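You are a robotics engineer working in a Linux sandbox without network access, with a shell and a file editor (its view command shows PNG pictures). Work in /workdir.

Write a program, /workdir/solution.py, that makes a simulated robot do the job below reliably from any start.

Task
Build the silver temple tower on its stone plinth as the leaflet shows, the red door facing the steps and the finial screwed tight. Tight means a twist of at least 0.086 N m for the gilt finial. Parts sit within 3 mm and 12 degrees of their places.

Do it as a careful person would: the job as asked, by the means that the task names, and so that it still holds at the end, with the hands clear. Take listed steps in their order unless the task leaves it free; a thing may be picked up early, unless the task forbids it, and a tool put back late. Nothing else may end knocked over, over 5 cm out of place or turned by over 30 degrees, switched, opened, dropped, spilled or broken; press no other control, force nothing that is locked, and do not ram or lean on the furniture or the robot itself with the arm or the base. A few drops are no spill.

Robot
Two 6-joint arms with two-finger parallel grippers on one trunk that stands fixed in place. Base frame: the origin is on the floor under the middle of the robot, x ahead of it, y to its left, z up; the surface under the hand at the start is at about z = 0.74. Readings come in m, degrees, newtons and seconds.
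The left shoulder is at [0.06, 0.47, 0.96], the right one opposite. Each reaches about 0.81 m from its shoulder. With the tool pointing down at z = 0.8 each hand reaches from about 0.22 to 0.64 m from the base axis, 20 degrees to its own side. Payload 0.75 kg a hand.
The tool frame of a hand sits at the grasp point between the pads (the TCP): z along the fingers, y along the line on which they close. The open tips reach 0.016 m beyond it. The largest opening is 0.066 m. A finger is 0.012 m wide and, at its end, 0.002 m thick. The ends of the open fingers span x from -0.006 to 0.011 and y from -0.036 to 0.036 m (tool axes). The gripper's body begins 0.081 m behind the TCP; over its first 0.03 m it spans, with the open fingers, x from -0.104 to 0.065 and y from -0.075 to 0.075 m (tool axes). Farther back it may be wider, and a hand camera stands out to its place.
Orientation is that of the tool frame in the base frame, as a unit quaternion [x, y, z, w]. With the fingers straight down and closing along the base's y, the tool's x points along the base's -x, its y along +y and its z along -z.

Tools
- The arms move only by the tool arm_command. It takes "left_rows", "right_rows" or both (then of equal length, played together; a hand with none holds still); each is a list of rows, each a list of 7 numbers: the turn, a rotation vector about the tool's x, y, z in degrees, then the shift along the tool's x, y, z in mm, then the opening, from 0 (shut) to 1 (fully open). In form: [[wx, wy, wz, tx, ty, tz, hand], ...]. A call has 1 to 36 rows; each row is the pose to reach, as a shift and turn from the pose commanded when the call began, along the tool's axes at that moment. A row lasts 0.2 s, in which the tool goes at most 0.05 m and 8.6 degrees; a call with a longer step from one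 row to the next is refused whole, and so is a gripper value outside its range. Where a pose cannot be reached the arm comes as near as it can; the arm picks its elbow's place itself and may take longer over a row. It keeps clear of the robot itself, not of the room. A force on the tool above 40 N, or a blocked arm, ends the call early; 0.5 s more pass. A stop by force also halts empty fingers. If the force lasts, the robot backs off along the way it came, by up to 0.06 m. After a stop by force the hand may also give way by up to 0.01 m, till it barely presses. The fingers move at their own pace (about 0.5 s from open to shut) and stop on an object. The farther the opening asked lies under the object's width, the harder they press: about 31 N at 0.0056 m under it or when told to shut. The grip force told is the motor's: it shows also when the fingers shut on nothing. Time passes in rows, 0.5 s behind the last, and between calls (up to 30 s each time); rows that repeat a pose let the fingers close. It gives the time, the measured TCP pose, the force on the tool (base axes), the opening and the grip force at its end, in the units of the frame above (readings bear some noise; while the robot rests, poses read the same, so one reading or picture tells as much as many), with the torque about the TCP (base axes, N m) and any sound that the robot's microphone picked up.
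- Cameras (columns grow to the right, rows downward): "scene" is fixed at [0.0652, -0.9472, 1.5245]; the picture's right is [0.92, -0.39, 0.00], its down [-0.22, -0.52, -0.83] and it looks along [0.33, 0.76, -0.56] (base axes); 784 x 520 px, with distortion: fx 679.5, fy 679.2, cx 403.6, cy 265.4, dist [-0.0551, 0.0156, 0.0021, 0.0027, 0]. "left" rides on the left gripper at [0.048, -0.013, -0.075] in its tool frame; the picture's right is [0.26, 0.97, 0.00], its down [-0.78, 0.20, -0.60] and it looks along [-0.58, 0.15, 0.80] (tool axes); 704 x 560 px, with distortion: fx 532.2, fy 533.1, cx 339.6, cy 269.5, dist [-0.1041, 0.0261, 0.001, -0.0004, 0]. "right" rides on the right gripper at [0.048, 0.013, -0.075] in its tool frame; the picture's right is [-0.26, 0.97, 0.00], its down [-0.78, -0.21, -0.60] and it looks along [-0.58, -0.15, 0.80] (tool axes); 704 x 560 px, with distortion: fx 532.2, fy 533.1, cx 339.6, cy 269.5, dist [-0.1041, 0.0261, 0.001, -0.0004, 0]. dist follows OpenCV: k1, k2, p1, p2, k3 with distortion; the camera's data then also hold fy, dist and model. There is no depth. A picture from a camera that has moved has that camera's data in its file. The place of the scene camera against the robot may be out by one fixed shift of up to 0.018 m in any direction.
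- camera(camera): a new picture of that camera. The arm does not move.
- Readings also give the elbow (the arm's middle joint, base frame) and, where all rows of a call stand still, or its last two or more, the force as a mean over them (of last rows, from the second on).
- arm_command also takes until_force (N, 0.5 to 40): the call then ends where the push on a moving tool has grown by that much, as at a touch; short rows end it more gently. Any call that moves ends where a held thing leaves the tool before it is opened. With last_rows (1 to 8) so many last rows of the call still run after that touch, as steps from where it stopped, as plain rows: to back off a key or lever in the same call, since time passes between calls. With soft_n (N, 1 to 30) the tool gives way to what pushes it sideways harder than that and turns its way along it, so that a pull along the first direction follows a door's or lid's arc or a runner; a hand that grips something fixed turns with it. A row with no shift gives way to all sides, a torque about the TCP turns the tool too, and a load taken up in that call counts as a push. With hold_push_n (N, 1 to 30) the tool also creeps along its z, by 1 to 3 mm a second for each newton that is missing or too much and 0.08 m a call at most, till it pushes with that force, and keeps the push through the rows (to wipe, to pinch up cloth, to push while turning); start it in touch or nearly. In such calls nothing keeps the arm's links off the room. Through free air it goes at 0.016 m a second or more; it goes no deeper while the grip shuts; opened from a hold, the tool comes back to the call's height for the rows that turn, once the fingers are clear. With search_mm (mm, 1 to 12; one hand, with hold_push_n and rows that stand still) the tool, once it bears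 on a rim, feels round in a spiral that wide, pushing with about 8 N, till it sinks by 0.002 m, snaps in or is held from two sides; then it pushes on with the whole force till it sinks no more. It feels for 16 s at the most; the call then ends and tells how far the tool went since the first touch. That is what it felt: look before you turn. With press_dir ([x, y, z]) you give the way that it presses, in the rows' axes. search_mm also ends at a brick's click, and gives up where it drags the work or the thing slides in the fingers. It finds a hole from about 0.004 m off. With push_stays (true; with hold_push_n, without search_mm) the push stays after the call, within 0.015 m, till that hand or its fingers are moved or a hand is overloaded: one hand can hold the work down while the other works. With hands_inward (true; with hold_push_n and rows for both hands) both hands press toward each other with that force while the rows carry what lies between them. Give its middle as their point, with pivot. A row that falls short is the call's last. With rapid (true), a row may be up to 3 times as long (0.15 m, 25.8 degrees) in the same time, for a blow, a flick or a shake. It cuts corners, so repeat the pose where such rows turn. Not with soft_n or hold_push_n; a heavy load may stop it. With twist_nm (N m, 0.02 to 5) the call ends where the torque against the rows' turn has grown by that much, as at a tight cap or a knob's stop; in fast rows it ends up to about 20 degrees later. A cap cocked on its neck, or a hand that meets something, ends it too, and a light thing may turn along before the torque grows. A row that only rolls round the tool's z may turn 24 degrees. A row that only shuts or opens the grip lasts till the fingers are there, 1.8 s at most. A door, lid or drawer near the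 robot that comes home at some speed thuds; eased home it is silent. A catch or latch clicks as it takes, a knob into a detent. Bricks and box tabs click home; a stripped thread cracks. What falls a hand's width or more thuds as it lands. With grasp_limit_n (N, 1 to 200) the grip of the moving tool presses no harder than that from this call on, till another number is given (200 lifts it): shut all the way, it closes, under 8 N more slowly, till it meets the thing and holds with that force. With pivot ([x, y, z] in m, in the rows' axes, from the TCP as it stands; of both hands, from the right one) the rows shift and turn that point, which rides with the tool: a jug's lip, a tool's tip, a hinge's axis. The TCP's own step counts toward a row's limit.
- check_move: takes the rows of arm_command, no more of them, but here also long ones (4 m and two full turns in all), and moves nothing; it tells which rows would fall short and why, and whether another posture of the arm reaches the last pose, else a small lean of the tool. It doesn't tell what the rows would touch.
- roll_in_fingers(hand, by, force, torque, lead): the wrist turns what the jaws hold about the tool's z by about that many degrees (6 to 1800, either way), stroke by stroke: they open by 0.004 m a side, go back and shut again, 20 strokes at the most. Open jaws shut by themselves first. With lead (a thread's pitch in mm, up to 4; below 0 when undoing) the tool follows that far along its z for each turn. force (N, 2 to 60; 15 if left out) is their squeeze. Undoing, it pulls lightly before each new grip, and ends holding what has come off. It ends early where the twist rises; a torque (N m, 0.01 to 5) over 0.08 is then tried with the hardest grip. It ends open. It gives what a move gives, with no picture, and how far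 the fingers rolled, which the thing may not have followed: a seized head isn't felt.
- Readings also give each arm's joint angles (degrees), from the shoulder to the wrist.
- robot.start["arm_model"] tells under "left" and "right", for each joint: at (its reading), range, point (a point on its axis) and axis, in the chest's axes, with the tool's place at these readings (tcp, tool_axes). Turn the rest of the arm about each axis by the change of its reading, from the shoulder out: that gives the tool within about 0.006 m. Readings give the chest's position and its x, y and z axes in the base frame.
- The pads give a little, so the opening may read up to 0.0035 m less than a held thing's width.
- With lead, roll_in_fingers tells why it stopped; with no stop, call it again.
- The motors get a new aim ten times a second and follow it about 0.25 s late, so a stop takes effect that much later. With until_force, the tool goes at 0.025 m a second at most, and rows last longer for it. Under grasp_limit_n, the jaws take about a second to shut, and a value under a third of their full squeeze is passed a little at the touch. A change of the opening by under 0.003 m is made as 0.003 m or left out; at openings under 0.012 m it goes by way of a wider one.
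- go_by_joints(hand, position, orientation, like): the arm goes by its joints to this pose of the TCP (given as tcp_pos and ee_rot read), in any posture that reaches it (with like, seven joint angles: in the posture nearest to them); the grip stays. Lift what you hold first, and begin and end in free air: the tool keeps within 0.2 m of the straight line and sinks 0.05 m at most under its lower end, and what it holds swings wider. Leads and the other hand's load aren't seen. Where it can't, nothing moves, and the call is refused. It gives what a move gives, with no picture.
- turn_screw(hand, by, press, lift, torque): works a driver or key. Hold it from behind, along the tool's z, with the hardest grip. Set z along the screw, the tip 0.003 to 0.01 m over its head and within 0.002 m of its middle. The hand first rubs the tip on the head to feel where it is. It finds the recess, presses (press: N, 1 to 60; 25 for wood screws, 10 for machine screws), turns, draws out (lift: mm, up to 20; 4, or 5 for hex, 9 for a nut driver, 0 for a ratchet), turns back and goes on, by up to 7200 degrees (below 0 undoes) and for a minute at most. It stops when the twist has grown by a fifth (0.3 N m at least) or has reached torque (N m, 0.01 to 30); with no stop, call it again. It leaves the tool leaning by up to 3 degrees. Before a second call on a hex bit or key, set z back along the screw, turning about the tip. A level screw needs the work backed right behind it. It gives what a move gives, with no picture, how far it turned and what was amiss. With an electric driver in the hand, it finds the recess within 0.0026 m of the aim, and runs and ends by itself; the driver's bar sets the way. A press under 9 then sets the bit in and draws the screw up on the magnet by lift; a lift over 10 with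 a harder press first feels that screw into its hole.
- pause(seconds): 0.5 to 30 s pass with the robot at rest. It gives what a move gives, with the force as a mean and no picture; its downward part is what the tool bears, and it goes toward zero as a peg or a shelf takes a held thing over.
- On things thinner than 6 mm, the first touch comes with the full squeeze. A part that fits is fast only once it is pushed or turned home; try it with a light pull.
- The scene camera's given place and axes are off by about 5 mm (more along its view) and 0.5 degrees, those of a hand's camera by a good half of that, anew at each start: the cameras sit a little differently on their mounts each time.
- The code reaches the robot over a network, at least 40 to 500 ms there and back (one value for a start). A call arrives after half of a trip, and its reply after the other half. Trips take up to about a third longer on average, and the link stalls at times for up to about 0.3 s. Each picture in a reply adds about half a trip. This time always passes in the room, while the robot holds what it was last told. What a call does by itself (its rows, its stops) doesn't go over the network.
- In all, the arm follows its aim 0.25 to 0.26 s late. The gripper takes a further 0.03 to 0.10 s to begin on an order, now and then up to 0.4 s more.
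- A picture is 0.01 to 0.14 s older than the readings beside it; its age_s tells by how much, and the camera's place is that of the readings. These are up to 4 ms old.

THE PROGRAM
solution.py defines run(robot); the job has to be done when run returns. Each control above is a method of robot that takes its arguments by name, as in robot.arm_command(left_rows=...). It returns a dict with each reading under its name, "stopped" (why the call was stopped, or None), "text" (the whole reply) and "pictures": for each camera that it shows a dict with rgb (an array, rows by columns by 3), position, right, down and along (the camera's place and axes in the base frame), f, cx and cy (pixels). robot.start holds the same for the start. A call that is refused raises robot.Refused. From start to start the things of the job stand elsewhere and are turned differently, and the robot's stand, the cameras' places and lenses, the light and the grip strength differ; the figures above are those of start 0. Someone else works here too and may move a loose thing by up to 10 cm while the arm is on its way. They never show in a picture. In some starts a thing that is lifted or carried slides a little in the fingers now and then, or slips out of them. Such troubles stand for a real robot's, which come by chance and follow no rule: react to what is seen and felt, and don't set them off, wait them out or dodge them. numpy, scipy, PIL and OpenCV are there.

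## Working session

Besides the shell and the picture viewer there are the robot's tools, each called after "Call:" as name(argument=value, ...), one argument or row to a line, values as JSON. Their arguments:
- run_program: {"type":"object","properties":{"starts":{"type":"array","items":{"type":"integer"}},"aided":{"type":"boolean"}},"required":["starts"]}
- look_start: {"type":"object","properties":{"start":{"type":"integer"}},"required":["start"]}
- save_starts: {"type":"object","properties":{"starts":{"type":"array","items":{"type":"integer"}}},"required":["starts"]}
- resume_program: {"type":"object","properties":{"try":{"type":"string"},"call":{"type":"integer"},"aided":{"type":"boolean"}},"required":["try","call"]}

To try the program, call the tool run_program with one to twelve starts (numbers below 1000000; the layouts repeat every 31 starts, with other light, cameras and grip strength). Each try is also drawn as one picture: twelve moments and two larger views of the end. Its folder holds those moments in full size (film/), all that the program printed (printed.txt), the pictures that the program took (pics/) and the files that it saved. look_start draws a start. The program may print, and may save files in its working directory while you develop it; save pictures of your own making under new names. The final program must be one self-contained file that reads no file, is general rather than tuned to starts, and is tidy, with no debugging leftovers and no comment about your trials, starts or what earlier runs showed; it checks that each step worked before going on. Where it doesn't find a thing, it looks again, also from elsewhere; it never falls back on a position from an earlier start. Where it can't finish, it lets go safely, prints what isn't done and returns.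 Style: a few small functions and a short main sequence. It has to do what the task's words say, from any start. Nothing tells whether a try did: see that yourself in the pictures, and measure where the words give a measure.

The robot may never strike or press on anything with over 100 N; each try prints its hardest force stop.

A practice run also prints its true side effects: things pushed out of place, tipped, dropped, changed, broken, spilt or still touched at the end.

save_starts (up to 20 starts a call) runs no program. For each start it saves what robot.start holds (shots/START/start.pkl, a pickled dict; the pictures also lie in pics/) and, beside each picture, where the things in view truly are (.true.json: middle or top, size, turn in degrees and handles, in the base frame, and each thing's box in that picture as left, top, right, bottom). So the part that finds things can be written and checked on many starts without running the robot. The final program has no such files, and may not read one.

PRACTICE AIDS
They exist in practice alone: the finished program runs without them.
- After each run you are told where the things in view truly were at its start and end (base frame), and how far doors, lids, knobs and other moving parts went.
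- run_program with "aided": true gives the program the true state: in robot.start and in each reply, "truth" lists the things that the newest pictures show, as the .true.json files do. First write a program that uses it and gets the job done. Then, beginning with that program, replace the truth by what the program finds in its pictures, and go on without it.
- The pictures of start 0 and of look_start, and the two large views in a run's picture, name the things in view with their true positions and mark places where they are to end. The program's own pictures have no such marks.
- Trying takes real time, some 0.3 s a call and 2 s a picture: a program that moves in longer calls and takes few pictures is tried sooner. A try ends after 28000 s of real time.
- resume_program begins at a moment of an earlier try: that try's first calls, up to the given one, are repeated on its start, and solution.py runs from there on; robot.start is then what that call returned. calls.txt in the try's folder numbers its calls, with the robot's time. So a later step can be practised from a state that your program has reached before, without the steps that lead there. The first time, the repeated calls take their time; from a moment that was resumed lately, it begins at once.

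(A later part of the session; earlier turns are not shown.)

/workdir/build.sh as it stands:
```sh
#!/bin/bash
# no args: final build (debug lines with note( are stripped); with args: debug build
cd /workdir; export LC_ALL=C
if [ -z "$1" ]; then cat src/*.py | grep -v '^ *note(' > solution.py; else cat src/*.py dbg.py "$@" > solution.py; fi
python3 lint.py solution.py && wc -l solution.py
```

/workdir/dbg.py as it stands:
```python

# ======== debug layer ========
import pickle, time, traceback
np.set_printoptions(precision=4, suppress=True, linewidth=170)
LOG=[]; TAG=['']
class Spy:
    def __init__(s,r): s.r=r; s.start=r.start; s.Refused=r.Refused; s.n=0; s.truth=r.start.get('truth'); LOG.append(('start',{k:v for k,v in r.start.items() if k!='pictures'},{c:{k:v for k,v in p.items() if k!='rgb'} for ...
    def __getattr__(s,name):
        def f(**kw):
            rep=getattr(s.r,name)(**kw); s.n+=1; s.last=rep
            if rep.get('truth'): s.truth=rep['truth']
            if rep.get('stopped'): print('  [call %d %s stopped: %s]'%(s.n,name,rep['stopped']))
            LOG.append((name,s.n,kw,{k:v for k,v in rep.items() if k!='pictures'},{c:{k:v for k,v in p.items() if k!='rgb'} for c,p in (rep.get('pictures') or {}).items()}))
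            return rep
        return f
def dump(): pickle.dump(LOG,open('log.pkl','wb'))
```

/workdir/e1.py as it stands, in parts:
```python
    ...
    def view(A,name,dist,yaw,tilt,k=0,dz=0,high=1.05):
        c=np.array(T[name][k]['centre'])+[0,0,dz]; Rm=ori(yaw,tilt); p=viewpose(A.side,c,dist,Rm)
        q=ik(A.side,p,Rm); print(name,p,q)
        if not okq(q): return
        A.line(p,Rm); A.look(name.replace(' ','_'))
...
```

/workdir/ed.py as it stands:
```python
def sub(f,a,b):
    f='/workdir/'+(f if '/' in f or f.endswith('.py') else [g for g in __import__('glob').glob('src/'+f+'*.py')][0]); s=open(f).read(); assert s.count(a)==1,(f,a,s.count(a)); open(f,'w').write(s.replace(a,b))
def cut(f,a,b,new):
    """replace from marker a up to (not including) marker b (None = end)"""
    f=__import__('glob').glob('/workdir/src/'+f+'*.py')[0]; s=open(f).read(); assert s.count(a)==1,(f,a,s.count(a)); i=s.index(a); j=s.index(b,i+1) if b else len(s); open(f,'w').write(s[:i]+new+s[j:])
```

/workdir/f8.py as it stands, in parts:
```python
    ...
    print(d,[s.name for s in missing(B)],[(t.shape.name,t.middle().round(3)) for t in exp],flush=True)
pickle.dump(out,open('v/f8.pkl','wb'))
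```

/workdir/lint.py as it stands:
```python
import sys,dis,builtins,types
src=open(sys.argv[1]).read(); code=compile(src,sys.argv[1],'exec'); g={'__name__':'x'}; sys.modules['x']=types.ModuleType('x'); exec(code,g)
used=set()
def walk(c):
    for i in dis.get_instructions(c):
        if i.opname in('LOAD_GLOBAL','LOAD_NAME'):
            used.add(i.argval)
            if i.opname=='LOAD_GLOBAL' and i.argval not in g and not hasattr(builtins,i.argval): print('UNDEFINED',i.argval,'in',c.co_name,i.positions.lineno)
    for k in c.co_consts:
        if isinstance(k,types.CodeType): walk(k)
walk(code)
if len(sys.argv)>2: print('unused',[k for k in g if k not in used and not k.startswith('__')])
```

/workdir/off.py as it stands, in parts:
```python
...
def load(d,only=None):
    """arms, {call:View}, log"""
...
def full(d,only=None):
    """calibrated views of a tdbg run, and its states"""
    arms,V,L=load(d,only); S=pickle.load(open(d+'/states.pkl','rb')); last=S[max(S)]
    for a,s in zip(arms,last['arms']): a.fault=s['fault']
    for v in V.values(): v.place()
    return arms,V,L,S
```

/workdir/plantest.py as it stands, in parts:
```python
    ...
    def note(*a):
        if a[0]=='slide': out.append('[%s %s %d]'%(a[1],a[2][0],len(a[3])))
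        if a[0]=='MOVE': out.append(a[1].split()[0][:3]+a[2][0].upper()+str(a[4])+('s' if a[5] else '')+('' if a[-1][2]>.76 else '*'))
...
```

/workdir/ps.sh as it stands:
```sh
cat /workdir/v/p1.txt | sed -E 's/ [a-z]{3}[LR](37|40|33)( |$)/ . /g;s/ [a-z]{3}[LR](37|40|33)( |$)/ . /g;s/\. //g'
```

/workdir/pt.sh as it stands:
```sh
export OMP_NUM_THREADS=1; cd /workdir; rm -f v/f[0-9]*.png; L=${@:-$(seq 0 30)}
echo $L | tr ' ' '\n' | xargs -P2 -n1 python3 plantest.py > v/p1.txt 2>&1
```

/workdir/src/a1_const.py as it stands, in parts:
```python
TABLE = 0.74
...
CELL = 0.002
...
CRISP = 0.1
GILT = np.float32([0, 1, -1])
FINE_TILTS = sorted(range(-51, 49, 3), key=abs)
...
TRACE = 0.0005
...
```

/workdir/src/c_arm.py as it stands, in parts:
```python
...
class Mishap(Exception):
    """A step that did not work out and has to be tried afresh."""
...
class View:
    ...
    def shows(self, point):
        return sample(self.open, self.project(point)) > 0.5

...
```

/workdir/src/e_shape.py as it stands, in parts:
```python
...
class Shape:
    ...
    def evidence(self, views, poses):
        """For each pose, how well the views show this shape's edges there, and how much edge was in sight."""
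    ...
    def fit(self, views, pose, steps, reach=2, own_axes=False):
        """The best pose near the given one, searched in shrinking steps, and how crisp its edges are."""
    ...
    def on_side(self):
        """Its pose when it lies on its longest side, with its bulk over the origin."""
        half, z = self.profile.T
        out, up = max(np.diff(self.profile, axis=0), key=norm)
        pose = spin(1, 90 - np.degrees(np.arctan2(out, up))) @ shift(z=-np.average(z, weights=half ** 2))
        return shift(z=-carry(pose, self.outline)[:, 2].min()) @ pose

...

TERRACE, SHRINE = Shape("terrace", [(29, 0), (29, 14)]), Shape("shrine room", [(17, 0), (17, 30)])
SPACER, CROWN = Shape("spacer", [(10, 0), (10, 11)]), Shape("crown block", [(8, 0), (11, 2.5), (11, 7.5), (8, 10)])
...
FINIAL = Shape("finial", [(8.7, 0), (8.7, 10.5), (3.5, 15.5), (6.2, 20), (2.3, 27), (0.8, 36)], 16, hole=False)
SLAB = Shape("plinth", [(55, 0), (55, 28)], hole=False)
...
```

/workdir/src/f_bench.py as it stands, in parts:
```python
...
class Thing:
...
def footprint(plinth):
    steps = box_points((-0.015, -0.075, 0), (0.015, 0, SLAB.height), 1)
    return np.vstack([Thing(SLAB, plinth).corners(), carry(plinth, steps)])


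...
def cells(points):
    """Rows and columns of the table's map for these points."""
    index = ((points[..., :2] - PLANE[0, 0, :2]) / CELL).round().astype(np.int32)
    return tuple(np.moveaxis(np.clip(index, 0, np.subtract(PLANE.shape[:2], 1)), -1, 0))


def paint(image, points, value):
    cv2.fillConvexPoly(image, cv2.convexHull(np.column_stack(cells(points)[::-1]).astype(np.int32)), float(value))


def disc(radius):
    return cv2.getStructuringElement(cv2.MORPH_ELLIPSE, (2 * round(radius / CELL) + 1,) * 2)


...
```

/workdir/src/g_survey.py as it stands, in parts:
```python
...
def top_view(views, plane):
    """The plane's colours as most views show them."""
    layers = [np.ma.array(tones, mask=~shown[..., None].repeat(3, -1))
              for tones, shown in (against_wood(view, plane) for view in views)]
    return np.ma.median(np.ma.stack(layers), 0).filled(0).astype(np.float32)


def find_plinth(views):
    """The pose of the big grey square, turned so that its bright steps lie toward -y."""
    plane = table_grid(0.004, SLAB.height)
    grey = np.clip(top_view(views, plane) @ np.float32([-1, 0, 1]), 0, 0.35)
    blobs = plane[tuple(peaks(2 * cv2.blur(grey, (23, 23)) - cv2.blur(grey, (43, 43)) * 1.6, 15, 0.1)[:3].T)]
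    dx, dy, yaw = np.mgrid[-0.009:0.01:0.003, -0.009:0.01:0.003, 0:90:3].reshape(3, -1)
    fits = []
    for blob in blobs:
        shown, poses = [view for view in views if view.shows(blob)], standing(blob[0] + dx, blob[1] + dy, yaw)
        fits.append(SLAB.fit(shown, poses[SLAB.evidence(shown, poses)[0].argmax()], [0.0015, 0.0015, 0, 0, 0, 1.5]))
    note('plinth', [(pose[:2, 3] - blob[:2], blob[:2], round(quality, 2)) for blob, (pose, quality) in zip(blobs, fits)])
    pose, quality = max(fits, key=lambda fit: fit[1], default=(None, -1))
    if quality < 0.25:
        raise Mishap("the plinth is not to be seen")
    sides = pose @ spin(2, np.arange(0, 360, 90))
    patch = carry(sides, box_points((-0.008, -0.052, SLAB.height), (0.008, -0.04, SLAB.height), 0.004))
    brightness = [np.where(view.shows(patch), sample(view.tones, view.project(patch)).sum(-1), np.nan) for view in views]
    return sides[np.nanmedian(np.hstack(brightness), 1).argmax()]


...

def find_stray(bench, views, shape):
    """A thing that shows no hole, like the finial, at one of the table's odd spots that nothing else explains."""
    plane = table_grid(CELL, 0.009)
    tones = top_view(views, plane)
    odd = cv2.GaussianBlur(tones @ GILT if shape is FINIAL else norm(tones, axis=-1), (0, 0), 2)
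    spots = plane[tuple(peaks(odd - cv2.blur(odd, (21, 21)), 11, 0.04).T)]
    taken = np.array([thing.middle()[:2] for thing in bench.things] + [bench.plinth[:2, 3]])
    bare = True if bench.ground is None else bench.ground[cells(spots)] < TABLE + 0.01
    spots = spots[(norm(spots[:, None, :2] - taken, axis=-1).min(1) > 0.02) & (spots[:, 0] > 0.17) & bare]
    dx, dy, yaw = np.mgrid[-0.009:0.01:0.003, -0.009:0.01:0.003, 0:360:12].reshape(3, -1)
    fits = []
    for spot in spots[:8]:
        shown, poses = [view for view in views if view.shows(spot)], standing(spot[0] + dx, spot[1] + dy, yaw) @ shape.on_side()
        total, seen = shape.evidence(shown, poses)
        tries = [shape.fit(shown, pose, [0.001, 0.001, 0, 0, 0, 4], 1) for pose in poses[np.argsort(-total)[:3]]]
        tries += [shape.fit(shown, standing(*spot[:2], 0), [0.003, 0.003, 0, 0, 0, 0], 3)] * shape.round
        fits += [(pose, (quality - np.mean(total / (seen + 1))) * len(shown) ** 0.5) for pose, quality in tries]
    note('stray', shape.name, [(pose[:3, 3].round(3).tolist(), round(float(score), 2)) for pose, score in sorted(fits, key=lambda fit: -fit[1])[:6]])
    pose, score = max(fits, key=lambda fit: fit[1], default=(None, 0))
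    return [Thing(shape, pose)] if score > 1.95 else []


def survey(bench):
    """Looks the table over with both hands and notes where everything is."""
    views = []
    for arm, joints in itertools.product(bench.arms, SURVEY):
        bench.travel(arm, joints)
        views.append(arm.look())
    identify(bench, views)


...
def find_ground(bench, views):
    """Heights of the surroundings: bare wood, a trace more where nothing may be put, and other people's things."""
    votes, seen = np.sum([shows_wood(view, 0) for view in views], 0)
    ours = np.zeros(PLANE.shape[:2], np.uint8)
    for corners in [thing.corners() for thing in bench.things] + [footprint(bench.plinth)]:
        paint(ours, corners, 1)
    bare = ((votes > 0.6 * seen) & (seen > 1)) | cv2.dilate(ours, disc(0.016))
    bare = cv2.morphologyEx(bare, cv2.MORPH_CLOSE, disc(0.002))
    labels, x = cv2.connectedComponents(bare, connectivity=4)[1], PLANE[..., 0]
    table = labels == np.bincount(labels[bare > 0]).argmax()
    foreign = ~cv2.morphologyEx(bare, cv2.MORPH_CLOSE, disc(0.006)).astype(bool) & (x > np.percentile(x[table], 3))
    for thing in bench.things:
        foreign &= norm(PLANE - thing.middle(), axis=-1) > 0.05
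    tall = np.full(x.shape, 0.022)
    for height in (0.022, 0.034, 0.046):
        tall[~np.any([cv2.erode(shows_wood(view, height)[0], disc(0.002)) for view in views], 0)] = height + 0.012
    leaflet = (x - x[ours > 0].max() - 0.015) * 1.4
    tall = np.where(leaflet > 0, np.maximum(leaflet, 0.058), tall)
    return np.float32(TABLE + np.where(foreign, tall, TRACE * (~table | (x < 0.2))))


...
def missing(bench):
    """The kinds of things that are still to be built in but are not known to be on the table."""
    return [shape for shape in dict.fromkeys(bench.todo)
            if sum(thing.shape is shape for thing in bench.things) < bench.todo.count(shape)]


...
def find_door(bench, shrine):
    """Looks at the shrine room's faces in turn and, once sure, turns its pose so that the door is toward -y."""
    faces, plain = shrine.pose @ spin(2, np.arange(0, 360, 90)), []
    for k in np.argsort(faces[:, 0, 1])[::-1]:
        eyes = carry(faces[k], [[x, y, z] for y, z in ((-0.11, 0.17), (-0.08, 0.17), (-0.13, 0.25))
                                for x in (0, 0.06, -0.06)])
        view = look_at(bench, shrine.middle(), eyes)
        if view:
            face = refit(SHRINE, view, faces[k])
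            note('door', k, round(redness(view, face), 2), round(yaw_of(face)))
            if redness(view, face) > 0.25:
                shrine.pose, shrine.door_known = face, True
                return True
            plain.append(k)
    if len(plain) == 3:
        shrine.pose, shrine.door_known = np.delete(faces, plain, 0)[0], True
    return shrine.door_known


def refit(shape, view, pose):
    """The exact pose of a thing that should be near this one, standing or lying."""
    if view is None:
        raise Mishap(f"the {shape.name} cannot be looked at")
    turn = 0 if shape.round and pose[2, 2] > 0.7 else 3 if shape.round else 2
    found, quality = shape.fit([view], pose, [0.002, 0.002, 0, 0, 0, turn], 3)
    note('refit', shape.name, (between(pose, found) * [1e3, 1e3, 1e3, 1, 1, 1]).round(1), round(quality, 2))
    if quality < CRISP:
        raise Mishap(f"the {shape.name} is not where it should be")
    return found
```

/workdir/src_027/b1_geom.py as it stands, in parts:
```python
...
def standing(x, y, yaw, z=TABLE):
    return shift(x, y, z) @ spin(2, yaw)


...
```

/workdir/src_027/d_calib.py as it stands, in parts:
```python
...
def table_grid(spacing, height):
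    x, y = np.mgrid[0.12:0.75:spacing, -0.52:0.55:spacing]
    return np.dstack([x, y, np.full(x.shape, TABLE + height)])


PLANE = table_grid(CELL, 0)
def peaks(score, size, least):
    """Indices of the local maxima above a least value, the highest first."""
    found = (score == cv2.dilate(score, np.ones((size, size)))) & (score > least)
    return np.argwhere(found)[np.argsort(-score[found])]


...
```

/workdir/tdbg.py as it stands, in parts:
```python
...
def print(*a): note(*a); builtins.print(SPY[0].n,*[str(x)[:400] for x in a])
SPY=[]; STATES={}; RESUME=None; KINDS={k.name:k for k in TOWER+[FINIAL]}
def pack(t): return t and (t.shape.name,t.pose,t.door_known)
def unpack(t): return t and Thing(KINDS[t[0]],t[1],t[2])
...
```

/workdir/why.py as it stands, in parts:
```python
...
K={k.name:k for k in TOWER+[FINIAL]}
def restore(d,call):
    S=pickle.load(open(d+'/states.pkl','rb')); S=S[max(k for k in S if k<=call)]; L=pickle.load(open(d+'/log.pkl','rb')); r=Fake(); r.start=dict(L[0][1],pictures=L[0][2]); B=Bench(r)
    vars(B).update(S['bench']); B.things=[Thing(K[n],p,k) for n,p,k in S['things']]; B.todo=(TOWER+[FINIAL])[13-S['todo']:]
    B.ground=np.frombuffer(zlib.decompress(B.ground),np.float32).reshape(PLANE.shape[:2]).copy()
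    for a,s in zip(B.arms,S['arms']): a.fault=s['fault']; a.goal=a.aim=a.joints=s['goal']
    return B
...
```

View /workdir/v/a.png

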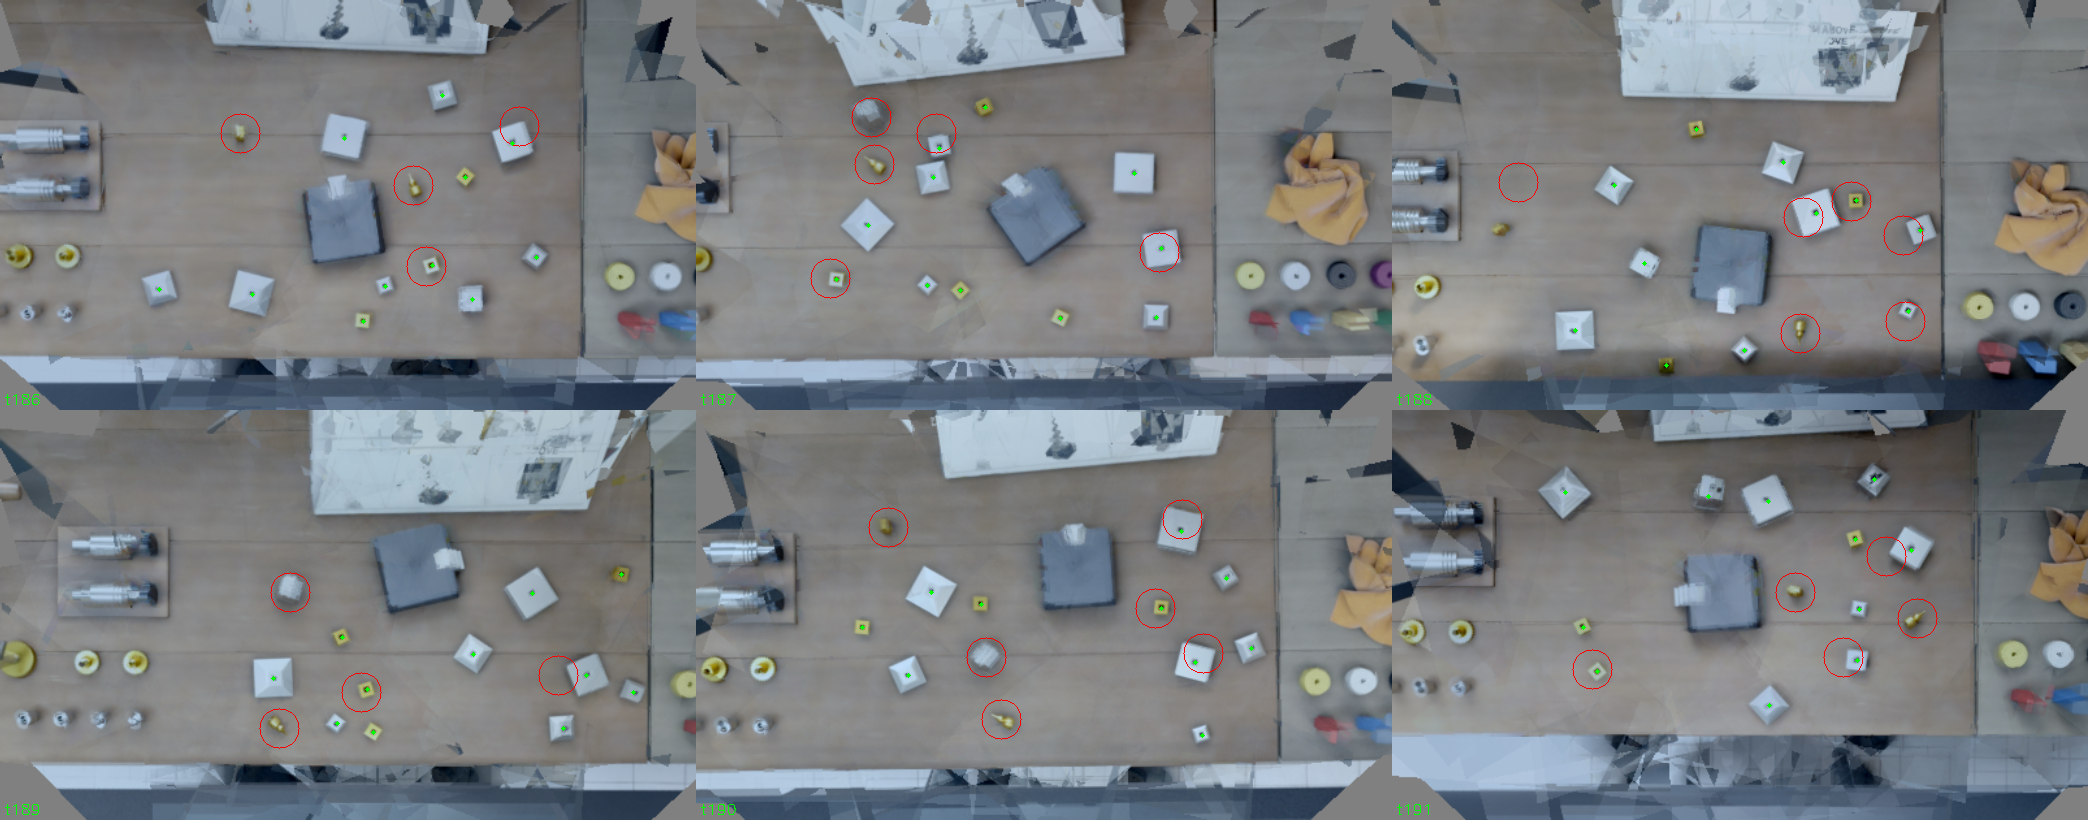

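```bash
cd /workdir && cat > e_1.py <<'EOF'
from ed import *
cut('g','def find_stray','def survey','''def covered(bench, margin):
    """Map of where the job's known things are, grown by the margin."""
    ours = np.zeros(PLANE.shape[:2], np.uint8)
    for corners in [thing.corners() for thing in bench.things] + [footprint(bench.plinth)]:
        paint(ours, corners, 1)
    return cv2.dilate(ours, disc(margin))


def odd_spots(bench, views, shape):
    """Spots of the table, about as big as this shape, whose colour no known thing explains."""
    plane, size = table_grid(CELL, shape.half), shape.half / CELL / 2
    tones = top_view(views, plane)
    odd = tones @ GILT if shape in (FINIAL, SPACER) else norm(tones, axis=-1)
    odd *= (covered(bench, 0.006) == 0) & (plane[..., 0] > 0.17)
    odd = cv2.GaussianBlur(odd, (0, 0), size) - cv2.GaussianBlur(odd, (0, 0), 3 * size)
    spots = plane[tuple(peaks(odd, 11, 0.03).T)]
    return spots if bench.ground is None else spots[bench.ground[cells(spots)] < TABLE + 0.01]


def find_stray(bench, views, shape):
    """A thing that shows no hole: the finial, or a part that has fallen on its side."""
    dx, dy, yaw = np.mgrid[-0.009:0.01:0.003, -0.009:0.01:0.003, 0:360:12].reshape(3, -1)
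    fits = []
    for spot in odd_spots(bench, views, shape)[:8]:
        shown = [view for view in views if view.shows(spot)]
        poses = standing(spot[0] + dx, spot[1] + dy, yaw) @ shape.on_side()
        total, seen = shape.evidence(shown, poses)
        tries = [shape.fit(shown, pose, [0.001, 0.001, 0, 0, 0, 4], 1) for pose in poses[np.argsort(-total)[:3]]]
        tries += [shape.fit(shown, standing(*spot[:2], 0), [0.003, 0.003, 0, 0, 0, 0], 3)] * shape.round
        fits += [(pose, (quality - np.mean(total / (seen + 1))) * len(shown) ** 0.5) for pose, quality in tries]
    note('stray', shape.name, [(pose[:3, 3].round(3).tolist(), round(float(score), 2)) for pose, score in sorted(fits, key=lambda fit: -fit[1])[:9]])
    pose, score = max(fits, key=lambda fit: fit[1], default=(None, 0))
    return [Thing(shape, pose)] if score > 1.95 else []


''')
sub('g','''    ours = np.zeros(PLANE.shape[:2], np.uint8)
    for corners in [thing.corners() for thing in bench.things] + [footprint(bench.plinth)]:
        paint(ours, corners, 1)
    bare = ((votes > 0.6 * seen) & (seen > 1)) | cv2.dilate(ours, disc(0.016))
''','''    bare = ((votes > 0.6 * seen) & (seen > 1)) | covered(bench, 0.016)
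''')
sub('g','x[ours > 0].max()','x[covered(bench, 0) > 0].max()')
EOF
python3 e_1.py && cat > f9.py <<'EOF'
from why import *
O=pickle.load(open('v/f8.pkl','rb'))
for d in sys.argv[1:]:
    L=pickle.load(open(d+'/log.pkl','rb')); S=pickle.load(open(d+'/states.pkl','rb')); c0=max(S)
    cams=[l[1] for l in L[1:] if l[0]=='camera' and l[2]['camera']!='scene']
    arms,V,L,S=full(d,only=cams[-18:]); vs=list(V.values()); B=restore(d,c0)
    B.things=[Thing(K[n],p) for n,p in O[d][0]]; B.plinth=O[d][1]
    print(d,[(n,p[:2,3].round(3).tolist()) for n,p in O[d][2] if n in ('finial','shrine room') or (n=='spacer' and p[2,3]<.77)])
    sol.note=lambda *a: a[0]=='stray' and print('   ',a[1],a[2][:1],[x for x in a[2] if norm(np.subtract(x[0],a[2][0][0]))>.04][:1])
    for sh in missing(B):
        t0=time.time(); print('     spots',odd_spots(B,vs,sh)[:8,:2].round(2).tolist()); B.things+=find_stray(B,vs,sh); print('     %.0fs'%(time.time()-t0),flush=True)
EOF
export OMP_NUM_THREADS=1; (python3 f9.py runs/028_start18[678] > v/o1.txt 2>&1 &  python3 f9.py runs/028_start189 runs/028_start19[01] > v/o2.txt 2>&1; wait); cat v/o1.txt v/o2.txt
```

```text
runs/028_start186 [('finial', [0.449, -0.092]), ('spacer', [0.546, 0.175])]
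     spots [[0.46, -0.09], [0.54, 0.18], [0.28, -0.5], [0.23, -0.5], [0.21, 0.45], [0.44, 0.46], [0.21, 0.24], [0.54, 0.4]]
    spacer [([0.543, 0.186, 0.75], 3.89)] [([0.46, -0.093, 0.75], 1.91)]
     5s
     spots [[0.46, -0.09], [0.23, -0.51], [0.27, -0.5], [0.45, 0.46], [0.21, 0.45], [0.54, 0.41], [0.21, 0.24], [0.21, 0.27]]
    finial [([0.449, -0.092, 0.749], 3.83)] [([0.539, 0.42, 0.74], 1.14)]
     7s
runs/028_start187 [('finial', [0.487, 0.262]), ('shrine room', [0.578, 0.267])]
     spots [[0.67, -0.44], [0.18, 0.28], [0.18, 0.33], [0.19, -0.17], [0.18, 0.36], [0.18, 0.47], [0.18, 0.43], [0.18, 0.18]]
    shrine room [([0.165, 0.336, 0.757], 0.99)] [([0.193, 0.485, 0.757], 0.87)]
     4s
     spots [[0.49, 0.27], [0.26, -0.44], [0.28, -0.4], [0.36, -0.52], [0.24, -0.36], [0.3, -0.52], [0.32, -0.48], [0.2, 0.55]]
    finial [([0.487, 0.262, 0.749], 2.83)] [([0.261, -0.351, 0.749], 0.92)]
     5s
runs/028_start188 [('finial', [0.255, -0.078]), ('spacer', [0.475, 0.356])]
     spots [[0.4, 0.38], [0.24, -0.08], [0.21, -0.49], [0.31, 0.55], [0.19, -0.42], [0.18, 0.49], [0.16, -0.45], [0.23, -0.46]]
    spacer [([0.401, 0.384, 0.75], 2.73)] [([0.196, -0.491, 0.75], 2.03)]
     4s
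     spots [[0.24, -0.08], [0.21, -0.48], [0.17, -0.45], [0.18, 0.48], [0.31, 0.55], [0.5, 0.5], [0.72, -0.26], [0.18, 0.43]]
    finial [([0.255, -0.078, 0.749], 3.0)] [([0.492, 0.522, 0.749], 1.46)]
     5s
runs/028_start189 [('finial', [0.273, 0.133]), ('shrine room', [0.465, 0.091])]
     spots [[0.19, 0.17], [0.19, 0.15], [0.19, -0.13], [0.19, -0.17], [0.19, 0.06], [0.19, 0.45], [0.48, 0.11], [0.19, 0.39]]
    shrine room [([0.466, 0.091, 0.757], 3.92)] [([0.211, 0.05, 0.757], 0.85)]
     5s
     spots [[0.27, 0.12], [0.59, -0.28], [0.71, -0.44], [0.59, -0.3], [0.21, -0.44], [0.21, 0.32], [0.21, -0.36], [0.21, -0.41]]
    finial [([0.273, 0.132, 0.749], 2.66)] [([0.586, -0.295, 0.749], 1.49)]
     7s
runs/028_start190 [('finial', [0.265, 0.064]), ('shrine room', [0.36, 0.094]), ('spacer', [0.571, 0.25])]
     spots [[0.19, -0.13], [0.18, 0.15], [0.34, -0.52], [0.18, 0.09], [0.37, 0.11], [0.18, 0.42], [0.18, 0.27], [0.18, 0.46]]
    shrine room [([0.36, 0.094, 0.757], 3.99)] [([0.198, 0.084, 0.757], 0.82)]
     5s
     spots [[0.27, 0.07], [0.57, 0.26], [0.28, -0.5], [0.25, -0.47], [0.2, 0.45], [0.44, 0.51], [0.5, 0.45], [0.55, 0.48]]
    spacer [([0.569, 0.263, 0.75], 2.54)] [([0.266, 0.074, 0.75], 1.98)]
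     4s
     spots [[0.27, 0.07], [0.28, -0.5], [0.25, -0.48], [0.2, 0.45], [0.2, 0.53], [0.21, -0.26], [0.73, -0.27], [0.21, -0.19]]
    finial [([0.265, 0.063, 0.749], 3.34)] [([0.215, -0.19, 0.749], 1.14)]
     6s
runs/028_start191 [('finial', [0.418, -0.243]), ('spacer', [0.475, -0.071])]
     spots [[0.43, -0.25], [0.47, -0.07], [0.33, -0.49], [0.26, 0.46], [0.26, 0.37], [0.26, 0.42], [0.18, 0.51], [0.27, -0.52]]
    spacer [([0.475, -0.072, 0.75], 3.97)] [([0.431, -0.249, 0.75], 1.58)]
     4s
     spots [[0.43, -0.25], [0.33, -0.49], [0.26, 0.46], [0.26, 0.42], [0.26, 0.37], [0.18, 0.51], [0.26, 0.4], [0.26, 0.32]]
    finial [([0.418, -0.243, 0.749], 2.85)] [([0.256, 0.304, 0.749], 0.93)]
     5s
```

```bash
cd /workdir && cat > e_1.py <<'EOF'
from ed import *
sub('g','''    odd *= (covered(bench, 0.006) == 0) & (plane[..., 0] > 0.17)
''','''    odd *= (covered(bench, 0.006) == 0) & (plane[..., 0] > 0.17)
    if bench.ground is not None:
        odd *= bench.ground < TABLE + (0.01 if shape is FINIAL else TRACE / 2)
''')
sub('g','''    spots = plane[tuple(peaks(odd, 11, 0.03).T)]
    return spots if bench.ground is None else spots[bench.ground[cells(spots)] < TABLE + 0.01]
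''','''    return plane[tuple(peaks(odd, 11, 0.03).T)]
''')
EOF
python3 e_1.py; export OMP_NUM_THREADS=1; (python3 f9.py runs/028_start18[678] > v/o1.txt 2>&1 &  python3 f9.py runs/028_start189 runs/028_start19[01] > v/o2.txt 2>&1; wait); cat v/o1.txt v/o2.txt
```

```text
runs/028_start186 [('finial', [0.449, -0.092]), ('spacer', [0.546, 0.175])]
     spots [[0.46, -0.09], [0.54, 0.18], [0.42, -0.43], [0.45, -0.44], [0.34, -0.39], [0.65, 0.45], [0.26, -0.33], [0.5, -0.47]]
    spacer [([0.543, 0.186, 0.75], 3.89)] [([0.46, -0.093, 0.75], 1.91)]
     5s
     spots [[0.46, -0.09], [0.42, -0.43], [0.21, 0.45], [0.21, 0.24], [0.45, -0.44], [0.21, 0.52], [0.21, 0.27], [0.18, 0.55]]
    finial [([0.449, -0.092, 0.749], 3.83)] [([0.456, -0.443, 0.749], 1.16)]
     6s
runs/028_start187 [('finial', [0.487, 0.262]), ('shrine room', [0.578, 0.267])]
     spots [[0.67, -0.45], [0.73, -0.14], [0.53, -0.34], [0.62, 0.48], [0.33, -0.48], [0.69, -0.21], [0.49, 0.27], [0.53, -0.44]]
    shrine room [([0.524, -0.43, 0.757], 1.7)] [([0.515, -0.362, 0.757], 0.83)]
     4s
     spots [[0.49, 0.27], [0.26, -0.44], [0.25, -0.48], [0.42, -0.33], [0.2, 0.55], [0.2, 0.52], [0.21, -0.15], [0.2, 0.35]]
    finial [([0.487, 0.262, 0.749], 2.83)] [([0.427, -0.332, 0.749], 1.38)]
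     6s
runs/028_start188 [('finial', [0.255, -0.078]), ('spacer', [0.475, 0.356])]
     spots [[0.4, 0.38], [0.24, -0.08], [0.31, 0.55], [0.28, -0.33], [0.38, -0.38], [0.48, -0.41], [0.22, -0.48], [0.23, 0.47]]
    spacer [([0.401, 0.384, 0.75], 2.73)] [([0.291, -0.338, 0.75], 1.64)]
     4s
     spots [[0.24, -0.08], [0.18, 0.48], [0.2, -0.45], [0.22, -0.49], [0.28, -0.33], [0.31, 0.55], [0.17, -0.46], [0.38, -0.38]]
    finial [([0.255, -0.078, 0.749], 3.0)] [([0.282, -0.342, 0.74], 1.85)]
     5s
runs/028_start189 [('finial', [0.273, 0.133]), ('shrine room', [0.465, 0.091])]
     spots [[0.48, 0.11], [0.58, -0.08], [0.58, -0.15], [0.63, -0.45], [0.65, 0.49], [0.36, 0.49], [0.23, -0.44], [0.58, 0.04]]
    shrine room [([0.466, 0.091, 0.757], 3.92)] [([0.606, 0.032, 0.757], 1.09)]
     6s
     spots [[0.27, 0.12], [0.33, -0.48], [0.21, -0.44], [0.21, 0.32], [0.21, -0.36], [0.21, -0.41], [0.21, 0.45], [0.21, 0.42]]
    finial [([0.273, 0.132, 0.749], 2.66)] [([0.325, -0.489, 0.749], 1.15)]
     5s
runs/028_start190 [('finial', [0.265, 0.064]), ('shrine room', [0.36, 0.094]), ('spacer', [0.571, 0.25])]
     spots [[0.33, -0.52], [0.37, 0.11], [0.66, 0.48], [0.56, 0.25], [0.52, -0.45], [0.64, 0.12], [0.67, -0.18], [0.64, 0.14]]
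    shrine room [([0.36, 0.094, 0.757], 3.99)] [([0.668, 0.137, 0.757], 1.3)]
     5s
     spots [[0.27, 0.07], [0.57, 0.26], [0.33, -0.38], [0.46, -0.44], [0.43, -0.43], [0.61, -0.33], [0.38, 0.42]]
    spacer [([0.569, 0.263, 0.75], 2.54)] [([0.369, 0.435, 0.75], 2.19)]
     4s
     spots [[0.27, 0.07], [0.33, -0.38], [0.2, 0.45], [0.43, -0.43], [0.46, -0.44], [0.2, 0.53], [0.21, -0.26], [0.21, -0.19]]
    finial [([0.265, 0.063, 0.749], 3.34)] [([0.341, -0.383, 0.749], 1.23)]
     7s
runs/028_start191 [('finial', [0.418, -0.243]), ('spacer', [0.475, -0.071])]
     spots [[0.43, -0.25], [0.47, -0.07], [0.38, -0.38], [0.47, -0.43], [0.7, -0.05], [0.35, 0.47], [0.53, 0.11], [0.71, -0.12]]
    spacer [([0.475, -0.072, 0.75], 3.97)] [([0.431, -0.249, 0.75], 1.58)]
     5s
     spots [[0.43, -0.25], [0.26, 0.46], [0.38, -0.38], [0.26, 0.42], [0.26, 0.37], [0.18, 0.51], [0.26, 0.4], [0.26, 0.32]]
    finial [([0.418, -0.243, 0.749], 2.85)] [([0.378, -0.385, 0.749], 1.06)]
     5s
```

```bash
cd /workdir && cat > e_1.py <<'EOF'
from ed import *
sub('g','''    tones = top_view(views, plane)
    odd = tones @ GILT if shape in (FINIAL, SPACER) else norm(tones, axis=-1)
''','''    odd = top_view(views, plane) @ (GILT if shape in (FINIAL, SPACER) else GREY)
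''')
sub('g','top_view(views, plane) @ np.float32([-1, 0, 1])','top_view(views, plane) @ GREY')
sub('a1','GILT = np.float32([0, 1, -1])','GILT, GREY = np.float32([0, 1, -1]), np.float32([-1, 0, 1])')
sub('g','peaks(odd, 11, 0.03)','peaks(odd, 11, 0.02)')
EOF
python3 e_1.py; export OMP_NUM_THREADS=1; (python3 f9.py runs/028_start187 > v/o1.txt 2>&1 &  python3 f9.py runs/028_start189 runs/028_start190 > v/o2.txt 2>&1; wait); cat v/o1.txt v/o2.txt | grep -B1 'shrine room \['
```

```text
     spots [[0.58, 0.29], [0.27, -0.36], [0.66, -0.09], [0.62, 0.24], [0.65, -0.02], [0.65, 0.02], [0.63, 0.15], [0.64, 0.09]]
    shrine room [([0.563, 0.294, 0.757], 2.73)] [([0.676, -0.109, 0.757], 1.16)]
--
     spots [[0.48, 0.1], [0.63, 0.07], [0.28, 0.45], [0.65, 0.49], [0.59, -0.05], [0.59, -0.15], [0.44, 0.39], [0.59, 0.04]]
    shrine room [([0.466, 0.091, 0.757], 3.82)] [([0.614, 0.052, 0.757], 1.21)]
--
     spots [[0.37, 0.11], [0.33, -0.52], [0.27, 0.5], [0.68, -0.23], [0.65, 0.48], [0.65, 0.11], [0.64, 0.15], [0.68, -0.18]]
    shrine room [([0.36, 0.094, 0.757], 3.98)] [([0.669, 0.138, 0.757], 1.27)]
```

```bash
cd /workdir && python3 st.py 027 | tail -12 | cut -c1-260; (bash pt.sh; bash ps.sh) | cut -c1-200
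```

```text
179 
refit plinth 177 med 0.5 0.19@172:665 0.21@175:238 0.21@175:855 0.24@172:207 0.24@175:456 0.27@171:829 0.29@170:300 0.29@170:49 0.32@169:1212
refit 167 med 1.29 -1.03@173:183 -0.73@176:84 0.65@173:394 0.82@171:49 0.84@168:641 0.84@173:260 0.86@174:802 0.86@179:46 0.89@168:560
held 686 med 0.94 0.04@172:140 0.11@169:1116 0.14@169:1114 0.18@169:1108 0.19@172:138 0.19@176:948 0.20@176:355 0.21@169:1112 0.21@177:644
rod 136 med 0.91 0.51@169:1252 0.57@174:105 0.59@174:531 0.60@168:741 0.62@172:295 0.62@177:300 0.63@174:319 0.63@176:415 0.63@177:346
sits 123 med 0.77 -0.05@173:302 0.28@169:1007 0.36@173:392 0.37@175:456 0.39@177:328 0.40@177:284 0.46@170:380 0.46@177:411 0.50@177:487
refit shrine 65 med 1.13 -0.77@175:122 -0.60@179:206 -0.60@179:348 -0.60@179:419 -0.59@179:134 -0.59@179:277 -0.59@179:474 -0.58@179:529 0.64@174:247
sits shrine 12 med 0.08 0.00@173:178 0.00@177:181 0.00@178:151 0.02@171:272 0.02@172:271 0.03@169:310 0.08@175:287 0.09@168:174 0.09@170:154
refit finial 28 med 0.73 0.33@174:969 0.45@174:948 0.53@171:805 0.59@173:1031 0.60@174:1167 0.60@175:803 0.61@169:1340 0.64@168:836 0.65@170:605
held fin 64 med 0.83 0.09@174:986 0.11@174:978 0.13@174:983 0.16@174:981 0.28@174:1103 0.50@174:1088 0.53@174:1090 0.54@176:1016 0.59@173:1044
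rod fin 13 med 0.69 0.29@170:639 0.49@174:1183 0.53@174:1090 0.54@177:725 0.59@172:849 0.59@175:838 0.69@174:983 0.74@171:818 0.76@176:1002
sits finial 11 med 0.8 -0.15@174:892 0.68@168:886 0.71@173:1062 0.75@171:829 0.78@172:866 0.80@178:707 0.83@175:855 0.95@177:743 1.01@170:651
0 11s relays 3 [[-0.04  0.04] r 0] spaL15* finR15* finR42* finL0
1 11s relays 2 [[-0.02  0.05] r 0] spaL15* finL42* finL0
2 10s relays 3 [[0.01 0.02] l 0] shrL15* finR15* finR42* finL0
3 13s relays 6 [[-0.06 -0.02] r 1] medR15* [[-0.06 -0.02] r 0] shrL15* medR15* spaL15* finL15* finL42* finR0
5 9s relays 2 [[-0.1   0.02] l 0] shrL46* finR42* finL0
4 13s relays 7 [[-0.08 -0.06] r 0] widL15* spaL15* medL15* spaL15* spaL15* croR15* finL42* finR0
6 14s relays 5 [[0  0.04] l 1] spaL15* [[0  0.04] l 0] shrL-20* widL15* spaL15* finL-46* finL0
7 20s relays 10 [[-0.05 -0.02] r 1] widR15* [[-0.05 -0.02] r 0] terL15* shrL15* widL15* spaL15* medL-51s* spaL15* narL15* croL15* finL42* finR0
8 10s relays 3 shrL40* widR0* finL42* finR0
10 14s relays 3 [[-0.04  0.02] l 0] shrL15* finR-36s* finR42* finR0
9 17s relays 6 widR15* spaL15* medL15* narR15* finL-18s* finR42* finL0
12 14s relays 7 [[-0.08  0.01] l 0] terR15* shrL15* spaL0* widR15* narL0* croR15* finL42* finL0
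11 18s relays 7 [[-0.1   0.12] l 3] shrL15* [[-0.1   0.12] l 2] widL15* [[-0.1   0.12] l 1] narL15* [[-0.1   0.12] l 0] terR15* shrL15* finL15* finL42* finL0
13 14s relays 7 [[-0.01  0.04] l 0] terR15* widR15* medL15* narR15* spaR15* croR40* finL42* finL0
14 17s relays 5 [[-0.05  0.05] l 1] medL15* [[-0.05  0.05] l 0] shrL15* spaL36s* narL0* finL42* finL0
15 12s relays 3 [[-0.02  0.01] l 1] spaL15* [[-0.02  0.01] l 0] spaL0* finL-46* finL0
16 16s relays 8 [[-0.08  0.12] l 1] narL15* [[-0.08  0.12] l 0] terR15* shrR15* medR15* spaR-20* narR15* spaR15* finL42* finL0
17 14s relays 2 [[-0.09  0.06] l 0] spaR-48s* finL42* finR0
18 17s relays 7 [[-0.05 -0.02] l 1] spaR15* [[-0.05 -0.02] l 0] shrL15* widR-3* spaL0* narL15* finL15* finL42* finR0
19 12s relays 5 [[-0.02 -0.04] l 1] narR15* [[-0.02 -0.04] l 0] shrL15* narR15* finL15* finL42* finR0
20 12s relays 6 [[0  0.02] l 0] terR15* narR15* narR15* croR15* finL30* finL42* finL0
21 19s relays 5 [[-0.06 -0.09] l 1] narR15* [[-0.06 -0.09] l 0] spaL0* widR-20* narL-51s* finL-46* finR0
22 16s relays 6 [[-0.05  0.01] l 0] shrR15* spaL15* spaL-20* narR-51s* finR15* finR42* finL0
23 14s relays 3 [[-0.01 -0.02] r 0] spaR-51s* finR15* finR42* finR0
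24 19s relays 7 [[0.04 0.04] l 1] narR-20* [[0.04 0.04] l 0] shrL15* widR-18* spaR30* medL-20* spaL15* finL42* finL0
25 17s relays 10 [[-0.04  0.11] l 1] widL15* [[-0.04  0.11] l 0] terR15* shrL15* widR15* spaR30* narR15* spaR15* croR15* finL15* finL-46* finL0
26 15s relays 7 [[-0.02  0.11] l 0] terR15* shrR15* widR15* narR15* narR15* croR-51s* finL42* finL0
27 18s relays 11 [[-0.16 -0.09] r 1] widR15* [[-0.16 -0.09] r 0] shrL-20* widL15* spaR15* medL15* spaL15* narL15* spaL15* narL15* finR30* finR42* finR0
28 9s relays 2 [[-0.01  0.01] l 0] shrL15* finR42* finL0
29 13s relays 3 [[-0.04  0.09] r 1] medL15* [[-0.04  0.09] r 0] shrL15* finR42* finL0
30 15s relays 4 [[-0.1   0.01] l 2] widL15* [[-0.1   0.01] l 1] narL15* [[-0.1   0.01] l 0] finR15* finL42* finL0
```

```bash
cd /workdir && cat > e_1.py <<'EOF'
from ed import *
sub('g','''        if view:
            face = refit''','''        with suppress(Mishap):
            face = refit''')
sub('g','''    if quality < CRISP:
        raise Mishap(f"the {shape.name} is not where it should be")''','''    if quality < (CRISP if shape is SLAB else 0.38):
        raise Mishap(f"the {shape.name} is not where it should be")''')
sub('tdbg.py','def pack(t): return t and (t.shape.name,t.pose,t.door_known)','def pack(t): return t and (t.shape.name,t.pose,t.door_known)')
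EOF
python3 e_1.py && ./build.sh tdbg.py && cp -r src src_029
```

```text
UNDEFINED resumed in run 1501
1504 solution.py
```

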